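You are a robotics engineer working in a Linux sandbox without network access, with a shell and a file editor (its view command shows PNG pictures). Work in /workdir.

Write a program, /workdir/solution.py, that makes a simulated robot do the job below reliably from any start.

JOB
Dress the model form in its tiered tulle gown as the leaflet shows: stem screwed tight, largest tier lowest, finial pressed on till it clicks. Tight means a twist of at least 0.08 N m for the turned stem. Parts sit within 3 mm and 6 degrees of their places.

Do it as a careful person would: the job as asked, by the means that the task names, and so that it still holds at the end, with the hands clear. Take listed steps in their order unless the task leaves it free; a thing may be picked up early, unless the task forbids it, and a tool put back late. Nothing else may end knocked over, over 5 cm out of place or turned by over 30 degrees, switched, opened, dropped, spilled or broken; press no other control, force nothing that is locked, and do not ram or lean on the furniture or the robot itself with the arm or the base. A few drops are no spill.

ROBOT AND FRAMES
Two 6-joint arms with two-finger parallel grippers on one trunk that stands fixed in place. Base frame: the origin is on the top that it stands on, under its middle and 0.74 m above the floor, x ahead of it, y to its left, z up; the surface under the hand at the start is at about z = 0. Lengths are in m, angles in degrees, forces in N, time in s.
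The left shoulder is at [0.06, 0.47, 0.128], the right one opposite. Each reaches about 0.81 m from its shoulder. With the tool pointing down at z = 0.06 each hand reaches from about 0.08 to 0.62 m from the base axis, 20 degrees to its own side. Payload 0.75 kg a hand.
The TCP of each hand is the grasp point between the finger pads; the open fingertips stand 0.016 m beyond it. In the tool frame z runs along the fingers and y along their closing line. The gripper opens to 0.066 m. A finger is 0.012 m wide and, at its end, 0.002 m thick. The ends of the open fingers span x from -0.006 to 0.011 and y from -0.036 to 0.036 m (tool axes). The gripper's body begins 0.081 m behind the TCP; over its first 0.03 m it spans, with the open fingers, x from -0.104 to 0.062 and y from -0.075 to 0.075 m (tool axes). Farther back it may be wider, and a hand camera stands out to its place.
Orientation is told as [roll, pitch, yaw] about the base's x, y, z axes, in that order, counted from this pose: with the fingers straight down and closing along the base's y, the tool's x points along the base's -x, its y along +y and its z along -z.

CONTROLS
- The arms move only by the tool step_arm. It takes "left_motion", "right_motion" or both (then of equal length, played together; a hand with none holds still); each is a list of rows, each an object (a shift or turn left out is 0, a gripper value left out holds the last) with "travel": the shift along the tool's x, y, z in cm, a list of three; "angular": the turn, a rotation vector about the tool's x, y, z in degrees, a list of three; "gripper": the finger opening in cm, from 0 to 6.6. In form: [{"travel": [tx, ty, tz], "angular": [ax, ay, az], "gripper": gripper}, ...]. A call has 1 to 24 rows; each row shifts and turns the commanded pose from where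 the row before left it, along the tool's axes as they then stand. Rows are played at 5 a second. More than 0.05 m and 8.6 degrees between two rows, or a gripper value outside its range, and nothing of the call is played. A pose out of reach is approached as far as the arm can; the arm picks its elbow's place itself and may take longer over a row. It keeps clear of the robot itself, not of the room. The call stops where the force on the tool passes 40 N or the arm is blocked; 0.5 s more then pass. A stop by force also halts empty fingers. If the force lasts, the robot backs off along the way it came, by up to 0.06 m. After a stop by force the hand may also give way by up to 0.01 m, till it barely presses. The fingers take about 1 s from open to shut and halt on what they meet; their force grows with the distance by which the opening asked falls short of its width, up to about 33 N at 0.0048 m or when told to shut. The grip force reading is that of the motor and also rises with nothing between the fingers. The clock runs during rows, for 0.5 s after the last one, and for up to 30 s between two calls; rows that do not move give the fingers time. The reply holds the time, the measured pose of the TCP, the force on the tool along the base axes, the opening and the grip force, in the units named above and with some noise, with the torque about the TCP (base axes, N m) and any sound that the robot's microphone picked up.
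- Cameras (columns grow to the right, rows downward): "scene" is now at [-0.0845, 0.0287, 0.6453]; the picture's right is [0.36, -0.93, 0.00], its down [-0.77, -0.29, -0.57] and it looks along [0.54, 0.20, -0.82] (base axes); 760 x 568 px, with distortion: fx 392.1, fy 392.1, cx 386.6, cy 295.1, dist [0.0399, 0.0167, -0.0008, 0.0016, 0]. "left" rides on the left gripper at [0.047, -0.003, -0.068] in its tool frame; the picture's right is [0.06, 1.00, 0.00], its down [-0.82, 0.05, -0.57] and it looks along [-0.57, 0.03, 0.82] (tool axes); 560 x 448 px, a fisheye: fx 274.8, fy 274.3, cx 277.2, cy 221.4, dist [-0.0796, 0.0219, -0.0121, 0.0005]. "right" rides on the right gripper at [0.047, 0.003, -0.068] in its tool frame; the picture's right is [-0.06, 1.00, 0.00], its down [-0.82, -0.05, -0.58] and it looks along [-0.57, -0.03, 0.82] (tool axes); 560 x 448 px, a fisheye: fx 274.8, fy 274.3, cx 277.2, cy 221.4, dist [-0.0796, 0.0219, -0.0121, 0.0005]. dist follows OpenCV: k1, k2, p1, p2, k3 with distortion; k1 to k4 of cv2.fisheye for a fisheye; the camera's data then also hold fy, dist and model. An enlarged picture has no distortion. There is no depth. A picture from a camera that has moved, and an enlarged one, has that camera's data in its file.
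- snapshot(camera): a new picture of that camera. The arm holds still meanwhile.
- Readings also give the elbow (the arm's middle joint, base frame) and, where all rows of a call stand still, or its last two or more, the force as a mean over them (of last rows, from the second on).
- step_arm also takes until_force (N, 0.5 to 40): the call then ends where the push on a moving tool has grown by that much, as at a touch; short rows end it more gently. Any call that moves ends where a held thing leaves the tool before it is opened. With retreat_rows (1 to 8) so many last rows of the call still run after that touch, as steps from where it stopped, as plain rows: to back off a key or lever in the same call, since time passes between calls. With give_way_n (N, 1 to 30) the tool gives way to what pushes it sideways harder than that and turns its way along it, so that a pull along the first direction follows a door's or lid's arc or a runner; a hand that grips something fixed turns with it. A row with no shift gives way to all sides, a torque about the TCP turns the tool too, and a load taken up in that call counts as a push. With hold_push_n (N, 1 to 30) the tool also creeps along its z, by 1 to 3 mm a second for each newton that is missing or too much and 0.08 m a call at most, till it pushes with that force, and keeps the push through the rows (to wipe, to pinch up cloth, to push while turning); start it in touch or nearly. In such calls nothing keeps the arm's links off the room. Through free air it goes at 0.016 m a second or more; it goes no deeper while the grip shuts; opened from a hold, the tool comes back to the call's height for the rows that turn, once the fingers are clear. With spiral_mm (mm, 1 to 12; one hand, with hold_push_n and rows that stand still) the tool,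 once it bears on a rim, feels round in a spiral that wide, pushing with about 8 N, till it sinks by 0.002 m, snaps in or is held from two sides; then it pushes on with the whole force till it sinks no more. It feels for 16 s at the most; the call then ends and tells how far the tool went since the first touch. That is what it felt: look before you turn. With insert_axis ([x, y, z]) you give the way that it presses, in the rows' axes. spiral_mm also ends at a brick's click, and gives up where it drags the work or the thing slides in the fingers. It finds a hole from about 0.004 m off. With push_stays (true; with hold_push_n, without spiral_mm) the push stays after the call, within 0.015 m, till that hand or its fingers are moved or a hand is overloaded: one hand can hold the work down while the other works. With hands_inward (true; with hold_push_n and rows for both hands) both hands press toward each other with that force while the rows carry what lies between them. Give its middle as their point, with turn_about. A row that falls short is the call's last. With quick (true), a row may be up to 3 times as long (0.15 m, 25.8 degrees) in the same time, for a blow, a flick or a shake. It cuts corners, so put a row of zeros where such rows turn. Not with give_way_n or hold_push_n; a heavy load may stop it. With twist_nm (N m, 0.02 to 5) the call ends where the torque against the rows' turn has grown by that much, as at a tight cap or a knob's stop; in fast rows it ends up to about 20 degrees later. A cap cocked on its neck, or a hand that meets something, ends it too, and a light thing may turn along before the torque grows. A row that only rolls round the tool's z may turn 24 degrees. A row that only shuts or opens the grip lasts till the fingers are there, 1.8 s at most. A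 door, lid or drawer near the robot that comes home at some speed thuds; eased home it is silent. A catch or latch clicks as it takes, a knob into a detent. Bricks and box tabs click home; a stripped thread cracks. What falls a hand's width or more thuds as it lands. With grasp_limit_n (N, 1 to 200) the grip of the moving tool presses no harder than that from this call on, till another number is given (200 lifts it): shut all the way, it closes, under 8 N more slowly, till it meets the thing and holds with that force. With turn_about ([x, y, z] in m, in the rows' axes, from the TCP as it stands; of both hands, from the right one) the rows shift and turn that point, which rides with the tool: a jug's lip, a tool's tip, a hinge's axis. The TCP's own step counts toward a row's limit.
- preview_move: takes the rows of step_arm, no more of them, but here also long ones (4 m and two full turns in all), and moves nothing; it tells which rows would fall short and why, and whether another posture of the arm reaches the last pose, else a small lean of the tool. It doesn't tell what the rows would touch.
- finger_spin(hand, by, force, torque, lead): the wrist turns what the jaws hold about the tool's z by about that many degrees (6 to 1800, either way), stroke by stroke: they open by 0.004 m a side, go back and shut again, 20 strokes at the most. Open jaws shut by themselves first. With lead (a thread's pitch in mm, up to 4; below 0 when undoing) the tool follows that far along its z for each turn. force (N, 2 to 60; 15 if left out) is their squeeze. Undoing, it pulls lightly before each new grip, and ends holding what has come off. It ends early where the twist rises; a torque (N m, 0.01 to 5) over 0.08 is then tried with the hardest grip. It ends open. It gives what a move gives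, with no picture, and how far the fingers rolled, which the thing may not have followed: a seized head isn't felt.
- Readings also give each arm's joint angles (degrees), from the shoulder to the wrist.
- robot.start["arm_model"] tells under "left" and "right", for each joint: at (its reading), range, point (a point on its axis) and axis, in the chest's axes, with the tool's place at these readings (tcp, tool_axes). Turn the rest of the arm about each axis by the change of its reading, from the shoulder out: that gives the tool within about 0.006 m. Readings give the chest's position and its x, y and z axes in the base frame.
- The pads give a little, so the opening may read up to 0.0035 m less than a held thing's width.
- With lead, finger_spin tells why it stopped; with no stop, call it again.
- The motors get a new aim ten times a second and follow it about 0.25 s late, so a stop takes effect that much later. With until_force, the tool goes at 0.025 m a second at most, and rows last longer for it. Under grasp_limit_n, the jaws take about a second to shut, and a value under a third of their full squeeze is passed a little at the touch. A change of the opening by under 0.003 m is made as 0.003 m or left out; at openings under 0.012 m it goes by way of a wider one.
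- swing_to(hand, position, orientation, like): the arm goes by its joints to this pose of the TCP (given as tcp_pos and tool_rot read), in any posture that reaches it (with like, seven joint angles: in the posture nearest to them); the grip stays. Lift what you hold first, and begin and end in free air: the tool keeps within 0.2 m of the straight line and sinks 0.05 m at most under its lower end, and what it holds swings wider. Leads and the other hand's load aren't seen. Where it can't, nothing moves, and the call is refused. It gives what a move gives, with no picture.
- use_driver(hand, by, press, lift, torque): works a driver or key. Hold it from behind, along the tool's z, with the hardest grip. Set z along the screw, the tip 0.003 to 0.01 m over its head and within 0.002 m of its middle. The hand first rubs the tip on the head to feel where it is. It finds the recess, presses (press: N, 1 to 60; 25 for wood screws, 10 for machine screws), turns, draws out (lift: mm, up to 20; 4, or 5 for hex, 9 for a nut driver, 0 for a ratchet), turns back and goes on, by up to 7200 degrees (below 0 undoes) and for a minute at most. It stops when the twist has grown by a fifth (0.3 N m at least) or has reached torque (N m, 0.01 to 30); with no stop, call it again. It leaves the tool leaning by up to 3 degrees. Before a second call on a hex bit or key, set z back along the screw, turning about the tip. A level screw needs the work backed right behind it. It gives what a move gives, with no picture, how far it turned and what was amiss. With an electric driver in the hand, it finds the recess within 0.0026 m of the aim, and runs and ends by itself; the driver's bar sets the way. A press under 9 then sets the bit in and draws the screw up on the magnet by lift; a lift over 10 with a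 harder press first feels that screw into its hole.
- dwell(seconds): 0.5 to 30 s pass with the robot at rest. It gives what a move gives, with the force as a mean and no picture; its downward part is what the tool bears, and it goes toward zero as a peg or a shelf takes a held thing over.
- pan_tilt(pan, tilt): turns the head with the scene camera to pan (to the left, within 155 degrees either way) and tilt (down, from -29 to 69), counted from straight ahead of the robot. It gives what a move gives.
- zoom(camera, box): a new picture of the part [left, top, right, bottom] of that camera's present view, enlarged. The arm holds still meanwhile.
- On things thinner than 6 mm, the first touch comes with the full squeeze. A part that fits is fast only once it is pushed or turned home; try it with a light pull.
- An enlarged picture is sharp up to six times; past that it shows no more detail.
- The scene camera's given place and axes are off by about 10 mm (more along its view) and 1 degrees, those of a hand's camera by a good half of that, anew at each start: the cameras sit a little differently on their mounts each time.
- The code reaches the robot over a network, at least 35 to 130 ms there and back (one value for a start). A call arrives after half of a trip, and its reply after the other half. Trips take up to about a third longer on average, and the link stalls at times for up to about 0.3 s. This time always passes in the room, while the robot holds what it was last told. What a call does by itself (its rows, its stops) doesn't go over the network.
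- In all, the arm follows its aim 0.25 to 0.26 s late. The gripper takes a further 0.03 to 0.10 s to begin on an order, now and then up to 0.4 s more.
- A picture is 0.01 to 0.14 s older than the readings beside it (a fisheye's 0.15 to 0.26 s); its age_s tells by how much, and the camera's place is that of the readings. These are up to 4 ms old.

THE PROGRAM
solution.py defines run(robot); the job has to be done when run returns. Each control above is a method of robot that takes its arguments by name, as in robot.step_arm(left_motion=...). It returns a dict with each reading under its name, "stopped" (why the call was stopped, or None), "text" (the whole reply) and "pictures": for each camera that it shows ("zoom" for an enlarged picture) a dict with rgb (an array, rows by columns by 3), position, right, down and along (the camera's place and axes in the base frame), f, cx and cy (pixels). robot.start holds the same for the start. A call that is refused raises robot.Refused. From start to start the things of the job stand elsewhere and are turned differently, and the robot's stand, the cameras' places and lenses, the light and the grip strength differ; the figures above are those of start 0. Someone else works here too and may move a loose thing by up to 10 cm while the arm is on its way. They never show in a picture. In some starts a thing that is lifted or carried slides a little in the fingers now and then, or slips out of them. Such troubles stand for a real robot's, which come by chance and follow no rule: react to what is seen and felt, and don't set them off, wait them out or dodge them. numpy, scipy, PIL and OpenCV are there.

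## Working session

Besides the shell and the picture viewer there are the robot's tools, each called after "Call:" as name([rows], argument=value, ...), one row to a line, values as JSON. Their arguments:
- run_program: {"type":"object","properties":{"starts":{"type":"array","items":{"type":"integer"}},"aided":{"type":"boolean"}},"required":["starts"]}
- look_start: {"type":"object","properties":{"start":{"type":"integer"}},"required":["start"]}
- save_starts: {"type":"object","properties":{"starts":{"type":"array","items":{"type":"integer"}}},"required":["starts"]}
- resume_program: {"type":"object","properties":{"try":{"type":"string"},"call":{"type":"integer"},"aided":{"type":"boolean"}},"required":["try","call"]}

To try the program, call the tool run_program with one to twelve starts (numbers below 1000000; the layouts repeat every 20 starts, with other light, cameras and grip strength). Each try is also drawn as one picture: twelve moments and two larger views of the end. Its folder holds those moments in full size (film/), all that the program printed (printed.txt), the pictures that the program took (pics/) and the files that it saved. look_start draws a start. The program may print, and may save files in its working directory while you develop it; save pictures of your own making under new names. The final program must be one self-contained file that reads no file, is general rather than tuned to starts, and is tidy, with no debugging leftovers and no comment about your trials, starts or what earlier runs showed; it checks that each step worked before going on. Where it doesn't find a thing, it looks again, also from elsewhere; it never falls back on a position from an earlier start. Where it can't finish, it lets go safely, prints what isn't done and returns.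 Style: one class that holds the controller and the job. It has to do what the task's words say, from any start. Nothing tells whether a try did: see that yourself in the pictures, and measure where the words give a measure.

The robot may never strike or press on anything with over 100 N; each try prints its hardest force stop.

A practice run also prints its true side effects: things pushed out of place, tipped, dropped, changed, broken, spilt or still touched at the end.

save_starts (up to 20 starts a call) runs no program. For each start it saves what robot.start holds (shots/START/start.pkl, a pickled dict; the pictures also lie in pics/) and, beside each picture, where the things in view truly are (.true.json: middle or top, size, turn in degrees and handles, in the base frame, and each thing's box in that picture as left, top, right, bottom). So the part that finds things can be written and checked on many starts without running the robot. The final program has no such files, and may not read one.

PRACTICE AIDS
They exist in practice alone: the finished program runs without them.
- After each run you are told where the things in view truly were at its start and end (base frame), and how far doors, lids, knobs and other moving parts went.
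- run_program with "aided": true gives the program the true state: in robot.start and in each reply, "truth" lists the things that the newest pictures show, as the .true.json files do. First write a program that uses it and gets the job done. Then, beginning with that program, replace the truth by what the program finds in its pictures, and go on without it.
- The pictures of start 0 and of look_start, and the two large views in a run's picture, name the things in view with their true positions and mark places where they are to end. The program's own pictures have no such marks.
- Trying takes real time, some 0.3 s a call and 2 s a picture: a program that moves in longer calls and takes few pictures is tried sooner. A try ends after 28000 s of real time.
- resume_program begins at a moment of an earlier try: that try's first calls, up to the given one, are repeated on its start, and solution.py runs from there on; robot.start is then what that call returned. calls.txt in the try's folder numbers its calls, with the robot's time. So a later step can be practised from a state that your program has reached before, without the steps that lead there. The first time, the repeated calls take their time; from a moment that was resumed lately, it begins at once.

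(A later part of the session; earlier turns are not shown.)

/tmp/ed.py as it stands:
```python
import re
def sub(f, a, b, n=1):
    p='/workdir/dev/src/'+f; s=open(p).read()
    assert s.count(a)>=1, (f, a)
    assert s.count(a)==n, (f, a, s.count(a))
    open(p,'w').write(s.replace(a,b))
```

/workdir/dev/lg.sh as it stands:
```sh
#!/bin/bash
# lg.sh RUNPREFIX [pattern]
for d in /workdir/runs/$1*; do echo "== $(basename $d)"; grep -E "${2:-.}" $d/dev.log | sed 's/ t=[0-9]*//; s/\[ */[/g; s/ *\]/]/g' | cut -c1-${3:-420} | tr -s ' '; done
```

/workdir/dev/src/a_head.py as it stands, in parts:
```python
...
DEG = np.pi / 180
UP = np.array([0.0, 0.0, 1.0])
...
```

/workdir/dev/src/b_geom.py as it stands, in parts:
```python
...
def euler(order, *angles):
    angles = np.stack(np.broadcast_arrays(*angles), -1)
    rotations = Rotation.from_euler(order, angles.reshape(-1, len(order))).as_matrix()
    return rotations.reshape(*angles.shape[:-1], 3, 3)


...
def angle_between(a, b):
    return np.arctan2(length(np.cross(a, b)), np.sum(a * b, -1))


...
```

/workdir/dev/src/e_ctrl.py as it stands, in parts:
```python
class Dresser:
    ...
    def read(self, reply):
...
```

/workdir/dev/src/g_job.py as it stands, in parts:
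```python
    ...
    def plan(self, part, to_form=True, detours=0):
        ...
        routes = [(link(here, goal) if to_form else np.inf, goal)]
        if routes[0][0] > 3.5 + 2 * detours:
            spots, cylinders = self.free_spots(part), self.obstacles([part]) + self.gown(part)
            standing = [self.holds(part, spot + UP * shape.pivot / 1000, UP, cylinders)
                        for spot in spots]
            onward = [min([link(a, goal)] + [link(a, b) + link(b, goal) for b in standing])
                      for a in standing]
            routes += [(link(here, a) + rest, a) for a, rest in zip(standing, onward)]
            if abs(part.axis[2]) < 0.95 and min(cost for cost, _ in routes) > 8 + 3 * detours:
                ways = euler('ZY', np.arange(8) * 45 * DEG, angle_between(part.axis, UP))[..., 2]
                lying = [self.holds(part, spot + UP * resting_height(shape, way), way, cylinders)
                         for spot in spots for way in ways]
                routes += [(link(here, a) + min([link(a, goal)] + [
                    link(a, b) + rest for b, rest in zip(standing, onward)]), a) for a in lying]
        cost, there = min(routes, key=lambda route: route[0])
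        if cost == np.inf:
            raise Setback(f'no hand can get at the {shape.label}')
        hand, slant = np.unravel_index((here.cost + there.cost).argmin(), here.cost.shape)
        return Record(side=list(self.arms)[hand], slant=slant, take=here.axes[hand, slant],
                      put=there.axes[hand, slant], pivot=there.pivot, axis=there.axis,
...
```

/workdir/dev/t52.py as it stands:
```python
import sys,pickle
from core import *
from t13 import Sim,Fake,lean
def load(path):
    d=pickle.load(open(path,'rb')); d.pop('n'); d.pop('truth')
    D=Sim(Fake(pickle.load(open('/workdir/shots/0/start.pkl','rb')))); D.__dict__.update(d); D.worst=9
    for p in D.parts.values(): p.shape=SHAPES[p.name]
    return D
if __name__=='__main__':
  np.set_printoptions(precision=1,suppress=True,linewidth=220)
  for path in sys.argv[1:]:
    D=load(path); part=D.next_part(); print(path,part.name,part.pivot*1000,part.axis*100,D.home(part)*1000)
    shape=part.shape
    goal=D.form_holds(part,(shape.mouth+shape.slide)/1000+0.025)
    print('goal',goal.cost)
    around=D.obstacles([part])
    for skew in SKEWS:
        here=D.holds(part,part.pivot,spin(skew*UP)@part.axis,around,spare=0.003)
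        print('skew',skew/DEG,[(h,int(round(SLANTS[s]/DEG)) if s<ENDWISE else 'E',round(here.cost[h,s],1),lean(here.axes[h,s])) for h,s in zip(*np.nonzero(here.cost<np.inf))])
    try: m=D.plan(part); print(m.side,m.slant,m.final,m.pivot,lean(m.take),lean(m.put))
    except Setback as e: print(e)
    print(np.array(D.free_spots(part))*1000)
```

Call:
run_program(starts=[191,192,153,154,155,156,157,158,159,160,161,162])

```text
start 191: the program ran to its end; ended at 824 s after 1045 calls; force stops 0; side effects: none; picture: runs/048_start191/film.png
truly, at the start (base frame, m): model form foot middle [0.325, 0.122, 0.017], turned -13.0 degrees; hoop cage middle [0.151, -0.024, 0.038], turned 10.0 degrees; largest tulle tier middle [0.419, 0.504, 0.056], turned 79.0 degrees; large tulle tier middle [0.434, 0.31, 0.046], turned 91.0 degrees; medium tulle tier middle [0.345, -0.077, 0.04], turned -86.0 degrees; small tulle tier middle [0.459, 0.12, 0.033], turned 88.0 degrees; satin sash middle [0.192, 0.148, 0.014], turned 37.0 degrees; model bodice middle [0.309, 0.333, 0.04], turned -107.0 degrees; neck ruff middle [0.167, 0.375, 0.006], turned -179.0 degrees; pearl choker middle [0.236, 0.342, 0.004], turned -79.0 degrees; turned stem middle [0.168, 0.227, 0.014], turned -6.0 degrees; neck finial middle [0.17, 0.074, 0.01], turned -167.0 degrees; feed block middle [0.445, -0.45, 0.027], turned -90.0 degrees; thumb nut middle [0.445, -0.545, 0.008], turned 90.0 degrees; thumb nut middle [0.445, -0.61, 0.008], turned 90.0 degrees; rubber buffer middle [0.295, -0.368, 0.007], turned -90.0 degrees
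truly, at the end (base frame, m): model form foot middle [0.326, 0.121, 0.017], turned -14.0 degrees; hoop cage middle [0.326, 0.12, 0.058], turned -14.0 degrees; largest tulle tier middle [0.326, 0.121, 0.062], turned 28.0 degrees; large tulle tier middle [0.326, 0.121, 0.094], turned 61.0 degrees; medium tulle tier middle [0.327, 0.121, 0.123], turned -76.0 degrees; small tulle tier middle [0.326, 0.121, 0.152], turned 138.0 degrees; satin sash middle [0.326, 0.121, 0.186], turned 9.0 degrees; model bodice middle [0.326, 0.121, 0.228], turned -128.0 degrees; neck ruff middle [0.326, 0.121, 0.246], turned 167.0 degrees; pearl choker middle [0.326, 0.121, 0.255], turned -49.0 degrees; turned stem middle [0.326, 0.121, 0.046], turned -49.0 degrees; neck finial middle [0.327, 0.121, 0.273], turned 117.0 degrees; feed block middle [0.445, -0.45, 0.027], turned -90.0 degrees; rubber buffer middle [0.295, -0.368, 0.007], turned -90.0 degrees; half bearing middle [0.22, -0.368, 0.008], turned -90.0 degrees; thumb nut middle [0.445, -0.545, 0.008], turned 90.0 degrees
Setback: the neck ruff is not where it was
The form is dressed.

start 192: the program ran to its end; ended at 929 s after 992 calls; force stops 0; side effects: none; picture: runs/048_start192/film.png
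truly, at the start (base frame, m): model form foot middle [0.314, 0.013, 0.017], turned 34.0 degrees; hoop cage middle [0.149, -0.014, 0.038], turned 173.0 degrees; largest tulle tier middle [0.41, 0.488, 0.056], turned 64.0 degrees; large tulle tier middle [0.435, 0.239, 0.046], turned 89.0 degrees; medium tulle tier middle [0.392, -0.151, 0.04], turned 80.0 degrees; small tulle tier middle [0.459, 0.083, 0.033], turned 91.0 degrees; satin sash middle [0.156, 0.364, 0.014], turned -145.0 degrees; model bodice middle [0.247, 0.559, 0.014], turned 130.0 degrees; neck ruff middle [0.142, 0.215, 0.006], turned -145.0 degrees; pearl choker middle [0.161, 0.113, 0.004], turned -55.0 degrees; turned stem middle [0.227, 0.216, 0.014], turned 144.0 degrees; neck finial middle [0.321, 0.157, 0.01], turned -98.0 degrees; feed block middle [0.445, -0.5, 0.027], turned -90.0 degrees; rubber buffer middle [0.295, -0.418, 0.007], turned -90.0 degrees; thumb nut middle [0.445, -0.595, 0.008], turned 90.0 degrees; fluter yoke middle [0.39, -0.325, 0.014], turned -90.0 degrees
truly, at the end (base frame, m): model form foot middle [0.313, 0.012, 0.017], turned 34.0 degrees; hoop cage middle [0.313, 0.011, 0.058], turned 139.0 degrees; largest tulle tier middle [0.313, 0.011, 0.062], turned 22.0 degrees; large tulle tier middle [0.313, 0.01, 0.094], turned 69.0 degrees; medium tulle tier middle [0.313, 0.011, 0.123], turned 100.0 degrees; small tulle tier middle [0.313, 0.01, 0.152], turned 151.0 degrees; satin sash middle [0.313, 0.01, 0.186], turned -34.0 degrees; model bodice middle [0.314, 0.01, 0.228], turned 78.0 degrees; neck ruff middle [0.313, 0.01, 0.246], turned -14.0 degrees; pearl choker middle [0.313, 0.011, 0.255], turned -4.0 degrees; turned stem middle [0.313, 0.012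, 0.046], turned 141.0 degrees; neck finial middle [0.313, 0.011, 0.273], turned 105.0 degrees; rubber buffer middle [0.295, -0.418, 0.007], turned -90.0 degrees; feed block middle [0.445, -0.5, 0.027], turned -90.0 degrees; half bearing middle [0.22, -0.418, 0.008], turned -90.0 degrees; rubber buffer middle [0.295, -0.362, 0.007], turned -90.0 degrees
Setback: the left arm stopped: stopped in row 10 (left hand): the held thing left the tool; the commanded pose is now the measured one
The form is dressed.

start 153: the program ran to its end; ended at 851 s after 868 calls; force stops 0; side effects: none; picture: runs/048_start153/film.png
truly, at the start (base frame, m): model form foot middle [0.304, 0.102, 0.017], turned -88.0 degrees; hoop cage middle [0.274, -0.087, 0.038], turned 13.0 degrees; largest tulle tier middle [0.405, 0.482, 0.056], turned 25.0 degrees; large tulle tier middle [0.408, 0.273, 0.046], turned 97.0 degrees; medium tulle tier middle [0.475, -0.148, 0.04], turned -145.0 degrees; small tulle tier middle [0.457, 0.044, 0.033], turned 95.0 degrees; satin sash middle [0.123, 0.279, 0.014], turned 22.0 degrees; model bodice middle [0.192, 0.371, 0.04], turned 173.0 degrees; neck ruff middle [0.197, 0.518, 0.006], turned 173.0 degrees; pearl choker middle [0.252, 0.207, 0.004], turned 36.0 degrees; turned stem middle [0.114, 0.192, 0.014], turned 127.0 degrees; neck finial middle [0.264, 0.353, 0.01], turned 8.0 degrees; feed block middle [0.445, -0.5, 0.027], turned -90.0 degrees; rubber buffer middle [0.295, -0.418, 0.007], turned -90.0 degrees; thumb nut middle [0.445, -0.595, 0.008], turned 90.0 degrees; fluter yoke middle [0.39, -0.325, 0.014], turned -90.0 degrees
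truly, at the end (base frame, m): model form foot middle [0.305, 0.1, 0.017], turned -88.0 degrees; hoop cage middle [0.306, 0.1, 0.058], turned 64.0 degrees; largest tulle tier middle [0.306, 0.1, 0.062], turned -35.0 degrees; large tulle tier middle [0.306, 0.099, 0.094], turned 66.0 degrees; medium tulle tier middle [0.306, 0.1, 0.123], turned -116.0 degrees; small tulle tier middle [0.306, 0.099, 0.152], turned 34.0 degrees; satin sash middle [0.305, 0.099, 0.186], turned 21.0 degrees; model bodice middle [0.306, 0.1, 0.228], turned 132.0 degrees; neck ruff middle [0.305, 0.099, 0.246], turned 111.0 degrees; pearl choker middle [0.305, 0.099, 0.255], turned -41.0 degrees; turned stem middle [0.305, 0.1, 0.046], turned -40.0 degrees; neck finial middle [0.305, 0.099, 0.273], turned 125.0 degrees; rubber buffer middle [0.295, -0.418, 0.007], turned -90.0 degrees; feed block middle [0.445, -0.5, 0.027], turned -90.0 degrees; half bearing middle [0.22, -0.418, 0.008], turned -90.0 degrees; rubber buffer middle [0.295, -0.362, 0.007], turned -90.0 degrees
Setback: the hoop cage is not in the fingers
The form is dressed.

start 154: the program ran to its end; ended at 1110 s after 3015 calls; force stops 0; side effects: none; picture: runs/048_start154/film.png
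truly, at the start (base frame, m): model form foot middle [0.338, 0.088, 0.017], turned -85.0 degrees; hoop cage middle [0.186, -0.087, 0.038], turned 155.0 degrees; largest tulle tier middle [0.416, 0.479, 0.056], turned 87.0 degrees; large tulle tier middle [0.417, 0.267, 0.046], turned 164.0 degrees; medium tulle tier middle [0.412, -0.088, 0.04], turned 30.0 degrees; small tulle tier middle [0.465, 0.08, 0.033], turned 90.0 degrees; satin sash middle [0.15, 0.241, 0.014], turned 4.0 degrees; model bodice middle [0.072, 0.225, 0.04], turned 20.0 degrees; neck ruff middle [0.021, 0.321, 0.006], turned -108.0 degrees; pearl choker middle [0.137, 0.045, 0.004], turned 9.0 degrees; turned stem middle [0.226, 0.201, 0.014], turned 107.0 degrees; neck finial middle [0.281, 0.302, 0.01], turned -177.0 degrees; feed block middle [0.445, -0.5, 0.027], turned -90.0 degrees; rubber buffer middle [0.295, -0.418, 0.007], turned -90.0 degrees; thumb nut middle [0.445, -0.595, 0.008], turned 90.0 degrees; fluter yoke middle [0.39, -0.325, 0.014], turned -90.0 degrees
truly, at the end (base frame, m): model form foot middle [0.339, 0.085, 0.017], turned -86.0 degrees; largest tulle tier middle [0.34, 0.085, 0.062], turned 37.0 degrees; large tulle tier middle [0.34, 0.085, 0.094], turned 141.0 degrees; medium tulle tier middle [0.34, 0.085, 0.123], turned 30.0 degrees; small tulle tier middle [0.34, 0.085, 0.152], turned 136.0 degrees; satin sash middle [0.34, 0.085, 0.186], turned -15.0 degrees; model bodice middle [0.341, 0.085, 0.228], turned 70.0 degrees; neck ruff middle [0.34, 0.085, 0.246], turned 122.0 degrees; pearl choker middle [0.34, 0.086, 0.255], turned 49.0 degrees; turned stem middle [0.339, 0.085, 0.046], turned -44.0 degrees; neck finial middle [0.294, 0.244, 0.009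], turned -31.0 degrees; rubber buffer middle [0.295, -0.418, 0.007], turned -90.0 degrees; half bearing middle [0.22, -0.418, 0.008], turned -90.0 degrees; feed block middle [0.445, -0.5, 0.027], turned -90.0 degrees; rubber buffer middle [0.295, -0.362, 0.007], turned -90.0 degrees; half bearing middle [0.22, -0.362, 0.008], turned -90.0 degrees
Setback: the left arm stopped: stopped in row 11 (left hand): the held thing left the tool; the commanded pose is now the measured one
Setback: the left arm stopped: stopped in row 8 (left hand): the held thing left the tool; the commanded pose is now the measured one
Setback: no hand can get at the finial
Setback: no hand can get at the finial
Setback: no hand can get at the finial
Setback: no hand can get at the finial
Setback: no hand can get at the finial
Setback: no hand can get at the finial
Setback: no hand can get at the finial
Setback: no hand can get at the finial
Setback: no hand can get at the finial
Setback: no hand can get at the finial
Setback: no hand can get at the finial
Setback: no hand can get at the finial
Setback: no hand can get at the finial
Setback: no hand can get at the finial
Setback: no hand can get at the finial
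Setback: no hand can get at the finial
Setback: no hand can get at the finial
Setback: no hand can get at the finial
Not done: finial

start 155: the program ran to its end; ended at 785 s after 677 calls; force stops 0; side effects: none; picture: runs/048_start155/film.png
truly, at the start (base frame, m): model form foot middle [0.3, 0.08, 0.017], turned -99.0 degrees; hoop cage middle [0.207, -0.093, 0.038], turned -43.0 degrees; largest tulle tier middle [0.407, 0.452, 0.056], turned 94.0 degrees; large tulle tier middle [0.442, 0.234, 0.046], turned 90.0 degrees; medium tulle tier middle [0.433, -0.08, 0.04], turned 94.0 degrees; small tulle tier middle [0.442, 0.079, 0.033], turned -80.0 degrees; satin sash middle [0.299, 0.267, 0.014], turned -165.0 degrees; model bodice middle [0.203, 0.337, 0.04], turned 162.0 degrees; neck ruff middle [0.244, 0.428, 0.006], turned -54.0 degrees; pearl choker middle [0.317, 0.182, 0.004], turned -37.0 degrees; turned stem middle [0.191, 0.179, 0.014], turned -94.0 degrees; neck finial middle [0.243, 0.213, 0.01], turned 74.0 degrees; feed block middle [0.445, -0.5, 0.027], turned -90.0 degrees; rubber buffer middle [0.295, -0.418, 0.007], turned -90.0 degrees; thumb nut middle [0.445, -0.595, 0.008], turned 90.0 degrees; fluter yoke middle [0.39, -0.325, 0.014], turned -90.0 degrees
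truly, at the end (base frame, m): model form foot middle [0.3, 0.08, 0.017], turned -99.0 degrees; hoop cage middle [0.3, 0.08, 0.058], turned -23.0 degrees; largest tulle tier middle [0.3, 0.079, 0.062], turned 37.0 degrees; large tulle tier middle [0.3, 0.08, 0.094], turned 51.0 degrees; medium tulle tier middle [0.3, 0.08, 0.123], turned 114.0 degrees; small tulle tier middle [0.3, 0.08, 0.152], turned -49.0 degrees; satin sash middle [0.3, 0.08, 0.186], turned 136.0 degrees; model bodice middle [0.301, 0.081, 0.228], turned 144.0 degrees; neck ruff middle [0.3, 0.08, 0.246], turned -71.0 degrees; pearl choker middle [0.301, 0.08, 0.255], turned 96.0 degrees; turned stem middle [0.3, 0.08, 0.046], turned -131.0 degrees; neck finial middle [0.3, 0.08, 0.273], turned 123.0 degrees; rubber buffer middle [0.295, -0.418, 0.007], turned -90.0 degrees; half bearing middle [0.22, -0.418, 0.008], turned -90.0 degrees; feed block middle [0.445, -0.5, 0.027], turned -90.0 degrees; rubber buffer middle [0.295, -0.362, 0.007], turned -90.0 degrees
The form is dressed.

start 156: the program ran to its end; ended at 906 s after 1137 calls; force stops 0; side effects: none; picture: runs/048_start156/film.png
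truly, at the start (base frame, m): model form foot middle [0.322, 0.076, 0.017], turned -10.0 degrees; hoop cage middle [0.155, -0.143, 0.038], turned 87.0 degrees; largest tulle tier middle [0.43, 0.44, 0.056], turned 90.0 degrees; large tulle tier middle [0.436, 0.239, 0.046], turned 91.0 degrees; medium tulle tier middle [0.451, -0.133, 0.04], turned 93.0 degrees; small tulle tier middle [0.46, 0.078, 0.033], turned 86.0 degrees; satin sash middle [0.269, 0.368, 0.014], turned -161.0 degrees; model bodice middle [0.249, 0.217, 0.04], turned -3.0 degrees; neck ruff middle [0.248, 0.467, 0.006], turned -86.0 degrees; pearl choker middle [0.224, 0.023, 0.004], turned 61.0 degrees; turned stem middle [0.158, 0.365, 0.014], turned -60.0 degrees; neck finial middle [0.312, 0.42, 0.01], turned -174.0 degrees; chalk cartridge middle [0.395, 0.635, 0.022], turned 90.0 degrees; double bearing middle [0.295, -0.25, 0.015], turned -90.0 degrees; half bearing middle [0.22, -0.25, 0.008], turned -90.0 degrees; puffer ball middle [0.475, 0.685, 0.025], turned 90.0 degrees
truly, at the end (base frame, m): model form foot middle [0.323, 0.076, 0.017], turned -11.0 degrees; largest tulle tier middle [0.322, 0.075, 0.062], turned 40.0 degrees; large tulle tier middle [0.322, 0.075, 0.094], turned 61.0 degrees; medium tulle tier middle [0.322, 0.076, 0.123], turned 114.0 degrees; small tulle tier middle [0.322, 0.075, 0.152], turned 111.0 degrees; satin sash middle [0.322, 0.075, 0.186], turned 120.0 degrees; model bodice middle [0.322, 0.074, 0.228], turned -22.0 degrees; neck ruff middle [0.322, 0.075, 0.246], turned -131.0 degrees; pearl choker middle [0.322, 0.075, 0.255], turned -8.0 degrees; turned stem middle [0.323, 0.076, 0.046], turned 155.0 degrees; neck finial middle [0.322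, 0.075, 0.273], turned 136.0 degrees; rubber buffer middle [0.295, -0.418, 0.007], turned -90.0 degrees; feed block middle [0.445, -0.5, 0.027], turned -90.0 degrees; half bearing middle [0.22, -0.418, 0.008], turned -90.0 degrees; rubber buffer middle [0.295, -0.362, 0.007], turned -90.0 degrees; half bearing middle [0.22, -0.362, 0.008], turned -90.0 degrees
Setback: the turned stem is not where it was
The form is dressed.

start 157: the program ran to its end; ended at 807 s after 881 calls; force stops 0; side effects: none; picture: runs/048_start157/film.png
truly, at the start (base frame, m): model form foot middle [0.284, 0.057, 0.017], turned -88.0 degrees; hoop cage middle [0.219, -0.125, 0.038], turned -52.0 degrees; largest tulle tier middle [0.363, 0.459, 0.056], turned -121.0 degrees; large tulle tier middle [0.431, 0.25, 0.046], turned 90.0 degrees; medium tulle tier middle [0.401, -0.136, 0.04], turned -111.0 degrees; small tulle tier middle [0.423, 0.056, 0.033], turned -11.0 degrees; satin sash middle [0.126, 0.007, 0.014], turned -14.0 degrees; model bodice middle [0.077, 0.186, 0.04], turned -71.0 degrees; neck ruff middle [0.309, 0.25, 0.006], turned -175.0 degrees; pearl choker middle [0.292, 0.143, 0.004], turned 171.0 degrees; turned stem middle [0.214, 0.256, 0.014], turned 154.0 degrees; neck finial middle [0.201, 0.491, 0.01], turned -109.0 degrees; double bearing middle [0.295, -0.25, 0.015], turned -90.0 degrees; half bearing middle [0.22, -0.25, 0.008], turned -90.0 degrees; gown leaflet middle [0.629, 0.195, 0.133], turned -90.0 degrees; double bearing middle [0.295, -0.306, 0.015], turned -90.0 degrees
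truly, at the end (base frame, m): model form foot middle [0.284, 0.055, 0.017], turned -88.0 degrees; hoop cage middle [0.284, 0.056, 0.058], turned -43.0 degrees; largest tulle tier middle [0.285, 0.056, 0.062], turned 179.0 degrees; large tulle tier middle [0.285, 0.055, 0.094], turned 60.0 degrees; medium tulle tier middle [0.285, 0.056, 0.123], turned -90.0 degrees; small tulle tier middle [0.285, 0.056, 0.152], turned -21.0 degrees; satin sash middle [0.285, 0.055, 0.186], turned -84.0 degrees; model bodice middle [0.284, 0.054, 0.228], turned -51.0 degrees; neck ruff middle [0.284, 0.055, 0.246], turned 164.0 degrees; pearl choker middle [0.284, 0.056, 0.255], turned -162.0 degrees; turned stem middle [0.284, 0.055, 0.046], turned -171.0 degrees; neck finial middle [0.285, 0.055, 0.273], turned 154.0 degrees; rubber buffer middle [0.295, -0.418, 0.007], turned -90.0 degrees; feed block middle [0.445, -0.5, 0.027], turned -90.0 degrees; half bearing middle [0.22, -0.418, 0.008], turned -90.0 degrees; rubber buffer middle [0.295, -0.362, 0.007], turned -90.0 degrees
The form is dressed.

start 158: the program ran to its end; ended at 794 s after 648 calls; force stops 0; side effects: none; picture: runs/048_start158/film.png
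truly, at the start (base frame, m): model form foot middle [0.282, 0.074, 0.017], turned -93.0 degrees; hoop cage middle [0.207, -0.124, 0.038], turned -60.0 degrees; largest tulle tier middle [0.425, 0.442, 0.056], turned 86.0 degrees; large tulle tier middle [0.44, 0.255, 0.046], turned 90.0 degrees; medium tulle tier middle [0.381, -0.15, 0.04], turned -170.0 degrees; small tulle tier middle [0.442, 0.089, 0.033], turned 158.0 degrees; satin sash middle [0.221, 0.341, 0.014], turned 159.0 degrees; model bodice middle [0.162, 0.074, 0.04], turned -48.0 degrees; neck ruff middle [0.175, 0.189, 0.006], turned -117.0 degrees; pearl choker middle [0.317, 0.233, 0.004], turned -66.0 degrees; turned stem middle [0.281, 0.336, 0.014], turned -170.0 degrees; neck finial middle [0.081, 0.171, 0.01], turned 25.0 degrees; chalk cartridge middle [0.395, 0.635, 0.022], turned 90.0 degrees; double bearing middle [0.295, -0.25, 0.015], turned -90.0 degrees; half bearing middle [0.22, -0.25, 0.008], turned -90.0 degrees; double bearing middle [0.295, -0.306, 0.015], turned -90.0 degrees
truly, at the end (base frame, m): model form foot middle [0.282, 0.074, 0.017], turned -93.0 degrees; hoop cage middle [0.282, 0.074, 0.058], turned -40.0 degrees; largest tulle tier middle [0.282, 0.074, 0.062], turned 40.0 degrees; large tulle tier middle [0.283, 0.074, 0.094], turned 59.0 degrees; medium tulle tier middle [0.283, 0.074, 0.123], turned -141.0 degrees; small tulle tier middle [0.283, 0.073, 0.152], turned 168.0 degrees; satin sash middle [0.283, 0.073, 0.186], turned 140.0 degrees; model bodice middle [0.282, 0.072, 0.228], turned -39.0 degrees; neck ruff middle [0.283, 0.073, 0.246], turned -129.0 degrees; pearl choker middle [0.282, 0.074, 0.255], turned -103.0 degrees; turned stem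 middle [0.282, 0.074, 0.046], turned 106.0 degrees; neck finial middle [0.282, 0.073, 0.273], turned 121.0 degrees; rubber buffer middle [0.295, -0.418, 0.007], turned -90.0 degrees; feed block middle [0.445, -0.5, 0.027], turned -90.0 degrees; half bearing middle [0.22, -0.418, 0.008], turned -90.0 degrees; rubber buffer middle [0.295, -0.362, 0.007], turned -90.0 degrees
The form is dressed.

start 159: the program ran to its end; ended at 824 s after 964 calls; force stops 0; side effects: none; picture: runs/048_start159/film.png
truly, at the start (base frame, m): model form foot middle [0.32, 0.072, 0.017], turned 95.0 degrees; hoop cage middle [0.226, -0.102, 0.038], turned -106.0 degrees; largest tulle tier middle [0.494, 0.462, 0.056], turned -72.0 degrees; large tulle tier middle [0.42, 0.247, 0.046], turned 89.0 degrees; medium tulle tier middle [0.422, -0.115, 0.04], turned -114.0 degrees; small tulle tier middle [0.448, 0.059, 0.033], turned 90.0 degrees; satin sash middle [0.285, 0.257, 0.014], turned -51.0 degrees; model bodice middle [0.181, 0.547, 0.04], turned -129.0 degrees; neck ruff middle [0.181, 0.302, 0.006], turned 100.0 degrees; pearl choker middle [0.197, 0.015, 0.004], turned -152.0 degrees; turned stem middle [0.296, 0.175, 0.014], turned 68.0 degrees; neck finial middle [0.139, 0.123, 0.01], turned 129.0 degrees; feed block middle [0.445, -0.5, 0.027], turned -90.0 degrees; rubber buffer middle [0.295, -0.418, 0.007], turned -90.0 degrees; thumb nut middle [0.445, -0.595, 0.008], turned 90.0 degrees; fluter yoke middle [0.39, -0.325, 0.014], turned -90.0 degrees
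truly, at the end (base frame, m): model form foot middle [0.32, 0.07, 0.017], turned 94.0 degrees; hoop cage middle [0.32, 0.07, 0.058], turned -107.0 degrees; largest tulle tier middle [0.32, 0.07, 0.062], turned -121.0 degrees; large tulle tier middle [0.32, 0.07, 0.094], turned 69.0 degrees; medium tulle tier middle [0.32, 0.07, 0.123], turned -94.0 degrees; small tulle tier middle [0.32, 0.07, 0.152], turned 80.0 degrees; satin sash middle [0.32, 0.071, 0.186], turned -42.0 degrees; model bodice middle [0.321, 0.071, 0.228], turned 151.0 degrees; neck ruff middle [0.32, 0.071, 0.246], turned 89.0 degrees; pearl choker middle [0.321, 0.07, 0.255], turned 108.0 degrees; turned stem middle [0.32, 0.07, 0.046], turned 130.0 degrees; neck finial middle [0.32, 0.07, 0.273], turned 104.0 degrees; rubber buffer middle [0.295, -0.418, 0.007], turned -90.0 degrees; feed block middle [0.445, -0.5, 0.027], turned -90.0 degrees; half bearing middle [0.22, -0.418, 0.008], turned -90.0 degrees; rubber buffer middle [0.295, -0.362, 0.007], turned -90.0 degrees
The form is dressed.

start 160: the program ran to its end; ended at 817 s after 1009 calls; force stops 0; side effects: none; picture: runs/048_start160/film.png
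truly, at the start (base frame, m): model form foot middle [0.288, 0.11, 0.017], turned -93.0 degrees; hoop cage middle [0.185, -0.145, 0.038], turned 103.0 degrees; largest tulle tier middle [0.391, 0.477, 0.056], turned -140.0 degrees; large tulle tier middle [0.442, 0.234, 0.046], turned 90.0 degrees; medium tulle tier middle [0.421, -0.079, 0.04], turned -79.0 degrees; small tulle tier middle [0.444, 0.072, 0.033], turned 84.0 degrees; satin sash middle [0.279, 0.29, 0.014], turned 141.0 degrees; model bodice middle [0.134, 0.168, 0.04], turned 169.0 degrees; neck ruff middle [0.18, 0.36, 0.006], turned 26.0 degrees; pearl choker middle [0.125, 0.066, 0.004], turned -38.0 degrees; turned stem middle [0.263, 0.007, 0.014], turned 19.0 degrees; neck finial middle [0.199, 0.258, 0.01], turned -110.0 degrees; feed block middle [0.445, -0.5, 0.027], turned -90.0 degrees; rubber buffer middle [0.295, -0.418, 0.007], turned -90.0 degrees; thumb nut middle [0.445, -0.595, 0.008], turned 90.0 degrees; fluter yoke middle [0.39, -0.325, 0.014], turned -90.0 degrees
truly, at the end (base frame, m): model form foot middle [0.288, 0.109, 0.017], turned -93.0 degrees; hoop cage middle [0.288, 0.109, 0.058], turned 123.0 degrees; largest tulle tier middle [0.288, 0.109, 0.062], turned 159.0 degrees; large tulle tier middle [0.288, 0.109, 0.094], turned 51.0 degrees; medium tulle tier middle [0.288, 0.109, 0.123], turned -79.0 degrees; small tulle tier middle [0.288, 0.11, 0.152], turned 114.0 degrees; satin sash middle [0.288, 0.109, 0.186], turned 101.0 degrees; model bodice middle [0.288, 0.11, 0.228], turned -160.0 degrees; neck ruff middle [0.288, 0.11, 0.246], turned 7.0 degrees; pearl choker middle [0.288, 0.109, 0.255], turned -26.0 degrees; turned stem middle [0.288, 0.109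, 0.046], turned -89.0 degrees; neck finial middle [0.288, 0.109, 0.273], turned 106.0 degrees; rubber buffer middle [0.295, -0.418, 0.007], turned -90.0 degrees; half bearing middle [0.22, -0.418, 0.008], turned -90.0 degrees; feed block middle [0.445, -0.5, 0.027], turned -90.0 degrees; rubber buffer middle [0.295, -0.362, 0.007], turned -90.0 degrees
The form is dressed.

start 161: the program ran to its end; ended at 757 s after 685 calls; force stops 0; side effects: none; picture: runs/048_start161/film.png
truly, at the start (base frame, m): model form foot middle [0.241, 0.108, 0.017], turned 173.0 degrees; hoop cage middle [0.136, -0.07, 0.038], turned -27.0 degrees; largest tulle tier middle [0.435, 0.428, 0.056], turned 90.0 degrees; large tulle tier middle [0.429, 0.243, 0.046], turned 82.0 degrees; medium tulle tier middle [0.416, -0.099, 0.04], turned 28.0 degrees; small tulle tier middle [0.384, 0.067, 0.033], turned 76.0 degrees; satin sash middle [0.213, 0.243, 0.014], turned 139.0 degrees; model bodice middle [0.102, 0.139, 0.04], turned -157.0 degrees; neck ruff middle [0.273, 0.328, 0.006], turned -10.0 degrees; pearl choker middle [0.293, 0.219, 0.004], turned 167.0 degrees; turned stem middle [0.099, 0.232, 0.014], turned 59.0 degrees; neck finial middle [0.275, 0.442, 0.01], turned 143.0 degrees; feed block middle [0.445, -0.5, 0.027], turned -90.0 degrees; rubber buffer middle [0.295, -0.418, 0.007], turned -90.0 degrees; thumb nut middle [0.445, -0.595, 0.008], turned 90.0 degrees; fluter yoke middle [0.39, -0.325, 0.014], turned -90.0 degrees
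truly, at the end (base frame, m): model form foot middle [0.241, 0.107, 0.017], turned 172.0 degrees; hoop cage middle [0.241, 0.107, 0.058], turned -37.0 degrees; largest tulle tier middle [0.241, 0.107, 0.062], turned 40.0 degrees; large tulle tier middle [0.241, 0.107, 0.094], turned 49.0 degrees; medium tulle tier middle [0.241, 0.107, 0.123], turned 48.0 degrees; small tulle tier middle [0.241, 0.107, 0.152], turned 55.0 degrees; satin sash middle [0.242, 0.107, 0.186], turned 149.0 degrees; model bodice middle [0.242, 0.108, 0.228], turned -157.0 degrees; neck ruff middle [0.242, 0.107, 0.246], turned -39.0 degrees; pearl choker middle [0.242, 0.107, 0.255], turned -6.0 degrees; turned stem middle [0.241, 0.107, 0.046], turned 98.0 degrees; neck finial middle [0.242, 0.107, 0.273], turned 169.0 degrees; rubber buffer middle [0.295, -0.418, 0.007], turned -90.0 degrees; feed block middle [0.445, -0.5, 0.027], turned -90.0 degrees; half bearing middle [0.22, -0.418, 0.008], turned -90.0 degrees; rubber buffer middle [0.295, -0.362, 0.007], turned -90.0 degrees
The form is dressed.

start 162: the program ran to its end; ended at 906 s after 969 calls; force stops 0; side effects: none; picture: runs/048_start162/film.png
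truly, at the start (base frame, m): model form foot middle [0.196, 0.177, 0.017], turned -154.0 degrees; hoop cage middle [0.318, -0.026, 0.038], turned -122.0 degrees; largest tulle tier middle [0.411, 0.437, 0.056], turned 90.0 degrees; large tulle tier middle [0.44, 0.255, 0.046], turned 90.0 degrees; medium tulle tier middle [0.514, -0.116, 0.04], turned -170.0 degrees; small tulle tier middle [0.465, 0.08, 0.033], turned 90.0 degrees; satin sash middle [0.312, 0.149, 0.014], turned 130.0 degrees; model bodice middle [0.255, 0.498, 0.04], turned 170.0 degrees; neck ruff middle [0.065, 0.335, 0.006], turned 69.0 degrees; pearl choker middle [0.093, 0.077, 0.004], turned -96.0 degrees; turned stem middle [0.258, 0.325, 0.014], turned 68.0 degrees; neck finial middle [0.264, 0.425, 0.01], turned -85.0 degrees; feed block middle [0.445, -0.5, 0.027], turned -90.0 degrees; rubber buffer middle [0.295, -0.418, 0.007], turned -90.0 degrees; thumb nut middle [0.445, -0.595, 0.008], turned 90.0 degrees; fluter yoke middle [0.39, -0.325, 0.014], turned -90.0 degrees
truly, at the end (base frame, m): model form foot middle [0.197, 0.175, 0.017], turned -155.0 degrees; hoop cage middle [0.197, 0.175, 0.058], turned -131.0 degrees; largest tulle tier middle [0.198, 0.175, 0.062], turned 30.0 degrees; large tulle tier middle [0.197, 0.175, 0.094], turned 50.0 degrees; medium tulle tier middle [0.198, 0.175, 0.123], turned -170.0 degrees; small tulle tier middle [0.197, 0.175, 0.152], turned 48.0 degrees; satin sash middle [0.197, 0.175, 0.186], turned 111.0 degrees; model bodice middle [0.199, 0.176, 0.228], turned 121.0 degrees; neck ruff middle [0.197, 0.175, 0.246], turned 59.0 degrees; pearl choker middle [0.197, 0.175, 0.255], turned 176.0 degrees; turned stem middle [0.197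, 0.175, 0.046], turned 53.0 degrees; neck finial middle [0.197, 0.175, 0.273], turned 112.0 degrees; rubber buffer middle [0.295, -0.418, 0.007], turned -90.0 degrees; feed block middle [0.445, -0.5, 0.027], turned -90.0 degrees; half bearing middle [0.22, -0.418, 0.008], turned -90.0 degrees; rubber buffer middle [0.295, -0.362, 0.007], turned -90.0 degrees
Setback: the right arm stopped: stopped in row 5 (right hand): the held thing left the tool; the commanded pose is now the measured one
Setback: the left arm stopped: stopped in row 7 (left hand): the held thing left the tool; the commanded pose is now the measured one
The form is dressed.
```

```bash
cd /workdir/dev; ./lg.sh 048_start154 'finial|PRINT' 220 | awk '/CHECKPOINT finial/{f=1} f' | head -70; ls -v ../runs/048_start154/states | tr '\n' ' '
```

```text
[866] CHECKPOINT finial
[881] MOVE finial left from [287. 314. 10.] FORM [355. 100. 273.] lean -38.0 52.0 
[884] fit left finial r15 pw 0.54 at [287.4 313.8 9.2] mv [0.2 -0.5 -0.8] tilt 90.2 dt 0.3
[893] fit left finial r8 pw 0.56 at [286.8 315.3 31.6] mv [0.4 -0.2 0.4] tilt 90.0 dt 0.2
[894] PRINT Setback: the left arm stopped: stopped in row 8 (left hand): the held thing left the tool; the commanded pose is now the measured one
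[900] CHECKPOINT finial
[902] fit left finial r20 pw 0.37 at [357.5 99.1 250.] mv [2.9 -0.5 -23.] tilt 10.5 dt 10.5
[904] fit left finial r20 pw 0.36 at [354.9 93.3 245.6] mv [0.3 -6.3 -27.4] tilt 5.4 dt 5.4
[913] guesses finial 90 [(199, [303.0, 257.0, 9.0]), (16, [292.0, 262.0, 12.0])]
[913] guesses finial 0 [(5, [301.0, 255.0, 13.0])]
[914] fit scene finial r4 pw 0.69 at [302.8 257. 9.] mv [-0. -0. -0.3] tilt 107.9 dt 0.9
[1027] PRINT Setback: no hand can get at the finial
[1029] CHECKPOINT finial
[1144] PRINT Setback: no hand can get at the finial
[1146] CHECKPOINT finial
[1261] PRINT Setback: no hand can get at the finial
[1263] CHECKPOINT finial
[1378] PRINT Setback: no hand can get at the finial
[1380] CHECKPOINT finial
[1495] PRINT Setback: no hand can get at the finial
[1497] CHECKPOINT finial
[1612] PRINT Setback: no hand can get at the finial
[1614] CHECKPOINT finial
[1729] PRINT Setback: no hand can get at the finial
[1731] CHECKPOINT finial
[1846] PRINT Setback: no hand can get at the finial
[1848] CHECKPOINT finial
[1963] PRINT Setback: no hand can get at the finial
[1965] CHECKPOINT finial
[2080] PRINT Setback: no hand can get at the finial
[2082] CHECKPOINT finial
[2197] PRINT Setback: no hand can get at the finial
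[2199] CHECKPOINT finial
[2314] PRINT Setback: no hand can get at the finial
[2316] CHECKPOINT finial
[2431] PRINT Setback: no hand can get at the finial
[2433] CHECKPOINT finial
[2548] PRINT Setback: no hand can get at the finial
[2550] CHECKPOINT finial
[2665] PRINT Setback: no hand can get at the finial
[2667] CHECKPOINT finial
[2782] PRINT Setback: no hand can get at the finial
[2784] CHECKPOINT finial
[2898] PRINT Setback: no hand can get at the finial
[2900] CHECKPOINT finial
[3014] PRINT Setback: no hand can get at the finial
[3015] PRINT Not done: finial
1.pkl 72.pkl 320.pkl 391.pkl 518.pkl 579.pkl 610.pkl 642.pkl 675.pkl 712.pkl 748.pkl 784.pkl 834.pkl 866.pkl 900.pkl 1029.pkl 1146.pkl 1263.pkl 1380.pkl 1497.pkl 1614.pkl 1731.pkl 1848.pkl 1965.pkl 2082.pkl 2199.pkl 2316.pkl 2433.pkl 2550.pkl 2667.pkl 2784.pkl 2900.pkl 
```

```bash
cd /workdir/dev; cat > t55.py <<'EOF'
import glob,re
for d in sorted(glob.glob('/workdir/runs/0*')):
    try: L=open(d+'/dev.log').read().split('\n')
    except: continue
    cur=None
    for i,l in enumerate(L):
        m=re.search(r'MOVE (\w+) (\w+)',l)
        if m: cur=m.group(1)
        if 'PRINT' in l and ('left the tool' in l or 'not in the fingers' in l):
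            res='?'
            for k in L[i+1:i+400]:
                m=re.search(r'fit (\w+) %s r(\d+) pw ([\d.]+) at \[(.*?)\].*tilt ([\d.]+)'%cur,k)
                if m and m.group(2)=='4' and float(m.group(3))>.33: res=f'{m.group(1)} [{" ".join(m.group(4).split())}] tilt {m.group(5)}'; break
                if ' MOVE ' in k: res='next '+' '.join(k.split()[2:9]); break
                if 'nowhere' in k: res='NOWHERE'; break
            print(d[14:],cur,'drop' if 'left the' in l else 'gone',res)
EOF
python3 t55.py | sort -k2,2 -s
```

```text
045_start132 bodice gone next MOVE bodice left from [259. 582. 6.]
045_start132 bodice gone next MOVE bodice left from [259. 582. 6.]
046_start133 bodice drop scene [301.5 98. 256.7] tilt 1.3
046_start133 bodice drop scene [369.4 446.7 11.8] tilt 106.2
047_start152 bodice drop scene [249.1 576.5 11.8] tilt 108.8
044_start123 cage drop scene [280.1 -119.3 57.5] tilt 0.1
048_start153 cage gone scene [219.7 -105.8 57.2] tilt 0.4
040_start80 choker drop scene [133.9 58.9 -2.6] tilt 0.3
044_start123 choker drop scene [459.1 157.8 4.1] tilt 0.3
044_start129 choker drop scene [160. 1.1 -0.2] tilt 0.3
045_start129 choker drop scene [287.2 -160.7 -0.2] tilt 0.6
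029_start40 finial drop scene [267.2 492.5 10.9] tilt 97.4
041_start110 finial drop scene [123.9 357. 5.8] tilt 108.0
044_start124 finial drop scene [280.7 470.4 9.6] tilt 89.3
047_start151 finial drop scene [286.5 320.5 10.2] tilt 90.2
048_start154 finial drop scene [302.8 257. 9.] tilt 107.9
041_start113 large gone scene [453.9 323.7 78.4] tilt 0.2
040_start80 largest drop scene [402.2 470.5 98.5] tilt 0.2
034_start66 medium drop scene [432.3 -147.4 64.8] tilt 0.2
048_start162 medium drop scene [486.4 -94.6 65.9] tilt 0.1
040_start82 ruff gone scene [417.7 409.7 8.7] tilt 1.4
045_start135 ruff gone scene [263.5 515.3 6.9] tilt 1.7
038_start78 sash drop scene [277. 231.1 14.] tilt 1.0
040_start83 sash gone scene [202.1 369.1 12.7] tilt 0.8
040_start92 sash drop scene [206.7 283. 13.1] tilt 0.9
041_start114 sash gone scene [136.9 171.9 11.9] tilt 0.5
045_start129 sash drop scene [202.4 215.5 14.5] tilt 0.8
044_start122 small drop scene [474.7 68. 51.8] tilt 0.1
048_start162 small drop scene [439.3 83.9 51.5] tilt 0.3
029_start44 stem drop left [333.6 45.1 48.6] tilt 0.3
029_start53 stem drop left [316.3 92.8 48.3] tilt 0.2
034_start63 stem drop scene [294.6 69.1 53.7] tilt 0.3
034_start63 stem gone next MOVE stem left from [300. 70. 47.]
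040_start98 stem drop scene [356.5 355.3 15.3] tilt 90.5
040_start98 stem drop scene [206. 289.4 12.6] tilt 89.8
044_start128 stem drop scene [213.2 165.9 15.6] tilt 90.0
048_start154 stem drop scene [254.5 68.3 16.1] tilt 90.3
048_start192 stem drop scene [318.2 108.8 14.5] tilt 90.2
```

```bash
cd /workdir/dev; python3 - <<'EOF'
exec(open('/tmp/ed.py').read())
sub('g_job.py', """            if abs(part.axis[2]) < 0.95 and min(cost for cost, _ in routes) > 8 + 3 * detours:
                ways = euler('ZY', np.arange(8) * 45 * DEG, angle_between(part.axis, UP))[..., 2]
""", """            if abs(part.axis[2]) < 0.95 and min(cost for cost, _ in routes) > 8 + 3 * detours:
                tilt = min(np.radians(shape.tilts), key=lambda t: abs(np.cos(t) - part.axis[2]))
                ways = euler('ZY', np.arange(8) * 45 * DEG, tilt)[..., 2]
""")
EOF
python3 t52.py ../runs/048_start154/states/1029.pkl | grep -v '^skew [^0]' | grep -v '^ \[' | sed 's/np.float64//g; s/np.int64//g'; ls ../runs/048_start154/; cat t43.py
```

```text
../runs/048_start154/states/1029.pkl finial [302.7 257.    9.2] [ 89.3 -32.9 -30.7] [354.6  99.6 273. ]
goal [[inf inf inf inf inf inf inf inf inf 1.4 1.2 1.2 1.9 inf 0.1 0.  0.1 0.3 0.5 inf inf inf inf inf inf inf inf inf inf]
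skew 0.0 [((0), -128, (1.4), (-20.0)), ((0), -120, (1.6), (-12.0)), ((0), -110, (2.9), (-2.0)), ((0), 80, (2.7), (-29.0)), ((0), 90, (2.1), (-18.0)), ((0), 100, (1.5), (-8.0)), ((0), 110, (1.2), (2.0)), ((0), 120, (0.9), (12.0)), ((0), 130, (0.5), (22.0)), ((0), 142, (1.9), (34.0)), ((0), 'E', (2.9), (-10.0))]
left 24 False [0.3 0.4 0. ] 2.0 20.0
[[305. 270.   0.]
calls.txt
dev.log
film
film.png
fits
moves.txt
pics
printed.txt
solution.py
states
from t13 import *
import t13
def sim(L,tilt,head):
    D=setup(L); P=list(D.parts.values())
    for p in P[1:8]:
        p.pivot,p.axis=D.home(p),UP; D.tower.append(p)
    part=D.parts['bodice']; a=euler('ZY',head*DEG,tilt*DEG)[:,2]; mid=part.pivot.copy()
    part.axis=a; part.pivot=np.r_[mid[:2]+0.026*a[:2],0.0275 if tilt<90 else 0.008]
    out=''
    try:
        for i in range(4):
            m=D.plan(part); arm=D.pick(part,m); out+=f'.{m.side[0].upper()}{lean(m.take):.0f}>{lean(m.put):.0f}'+('' if m.final else 's' if m.axis[2]>.9 else 'l')
            if m.final: break
            D.set_down(arm,m)
            if m.axis[2]<.9:
                h=np.arctan2(m.axis[1],m.axis[0]); part.axis=euler('ZY',h,tilt*DEG)[:,2]; part.pivot[2]=0.0275 if tilt<90 else 0.008
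        else: return out+'LOOP'
        tcp,axes=D.carrying(arm.load,D.home(part),UP,m.put)
        D.travel(arm,D.joints_for(arm.side,tcp+(part.shape.slide+part.shape.mouth+30)/1000*UP,axes)); D.settle(arm,tcp,axes); D.let_go(arm); D.park_both()
    except Setback as e: out+=f'!!{e}'
    return out
for tilt in (79,108):
    for L in eval(sys.argv[1]): print(tilt,L,' '.join(sim(L,tilt,h+17*L) for h in range(0,360,72)),flush=True)
```

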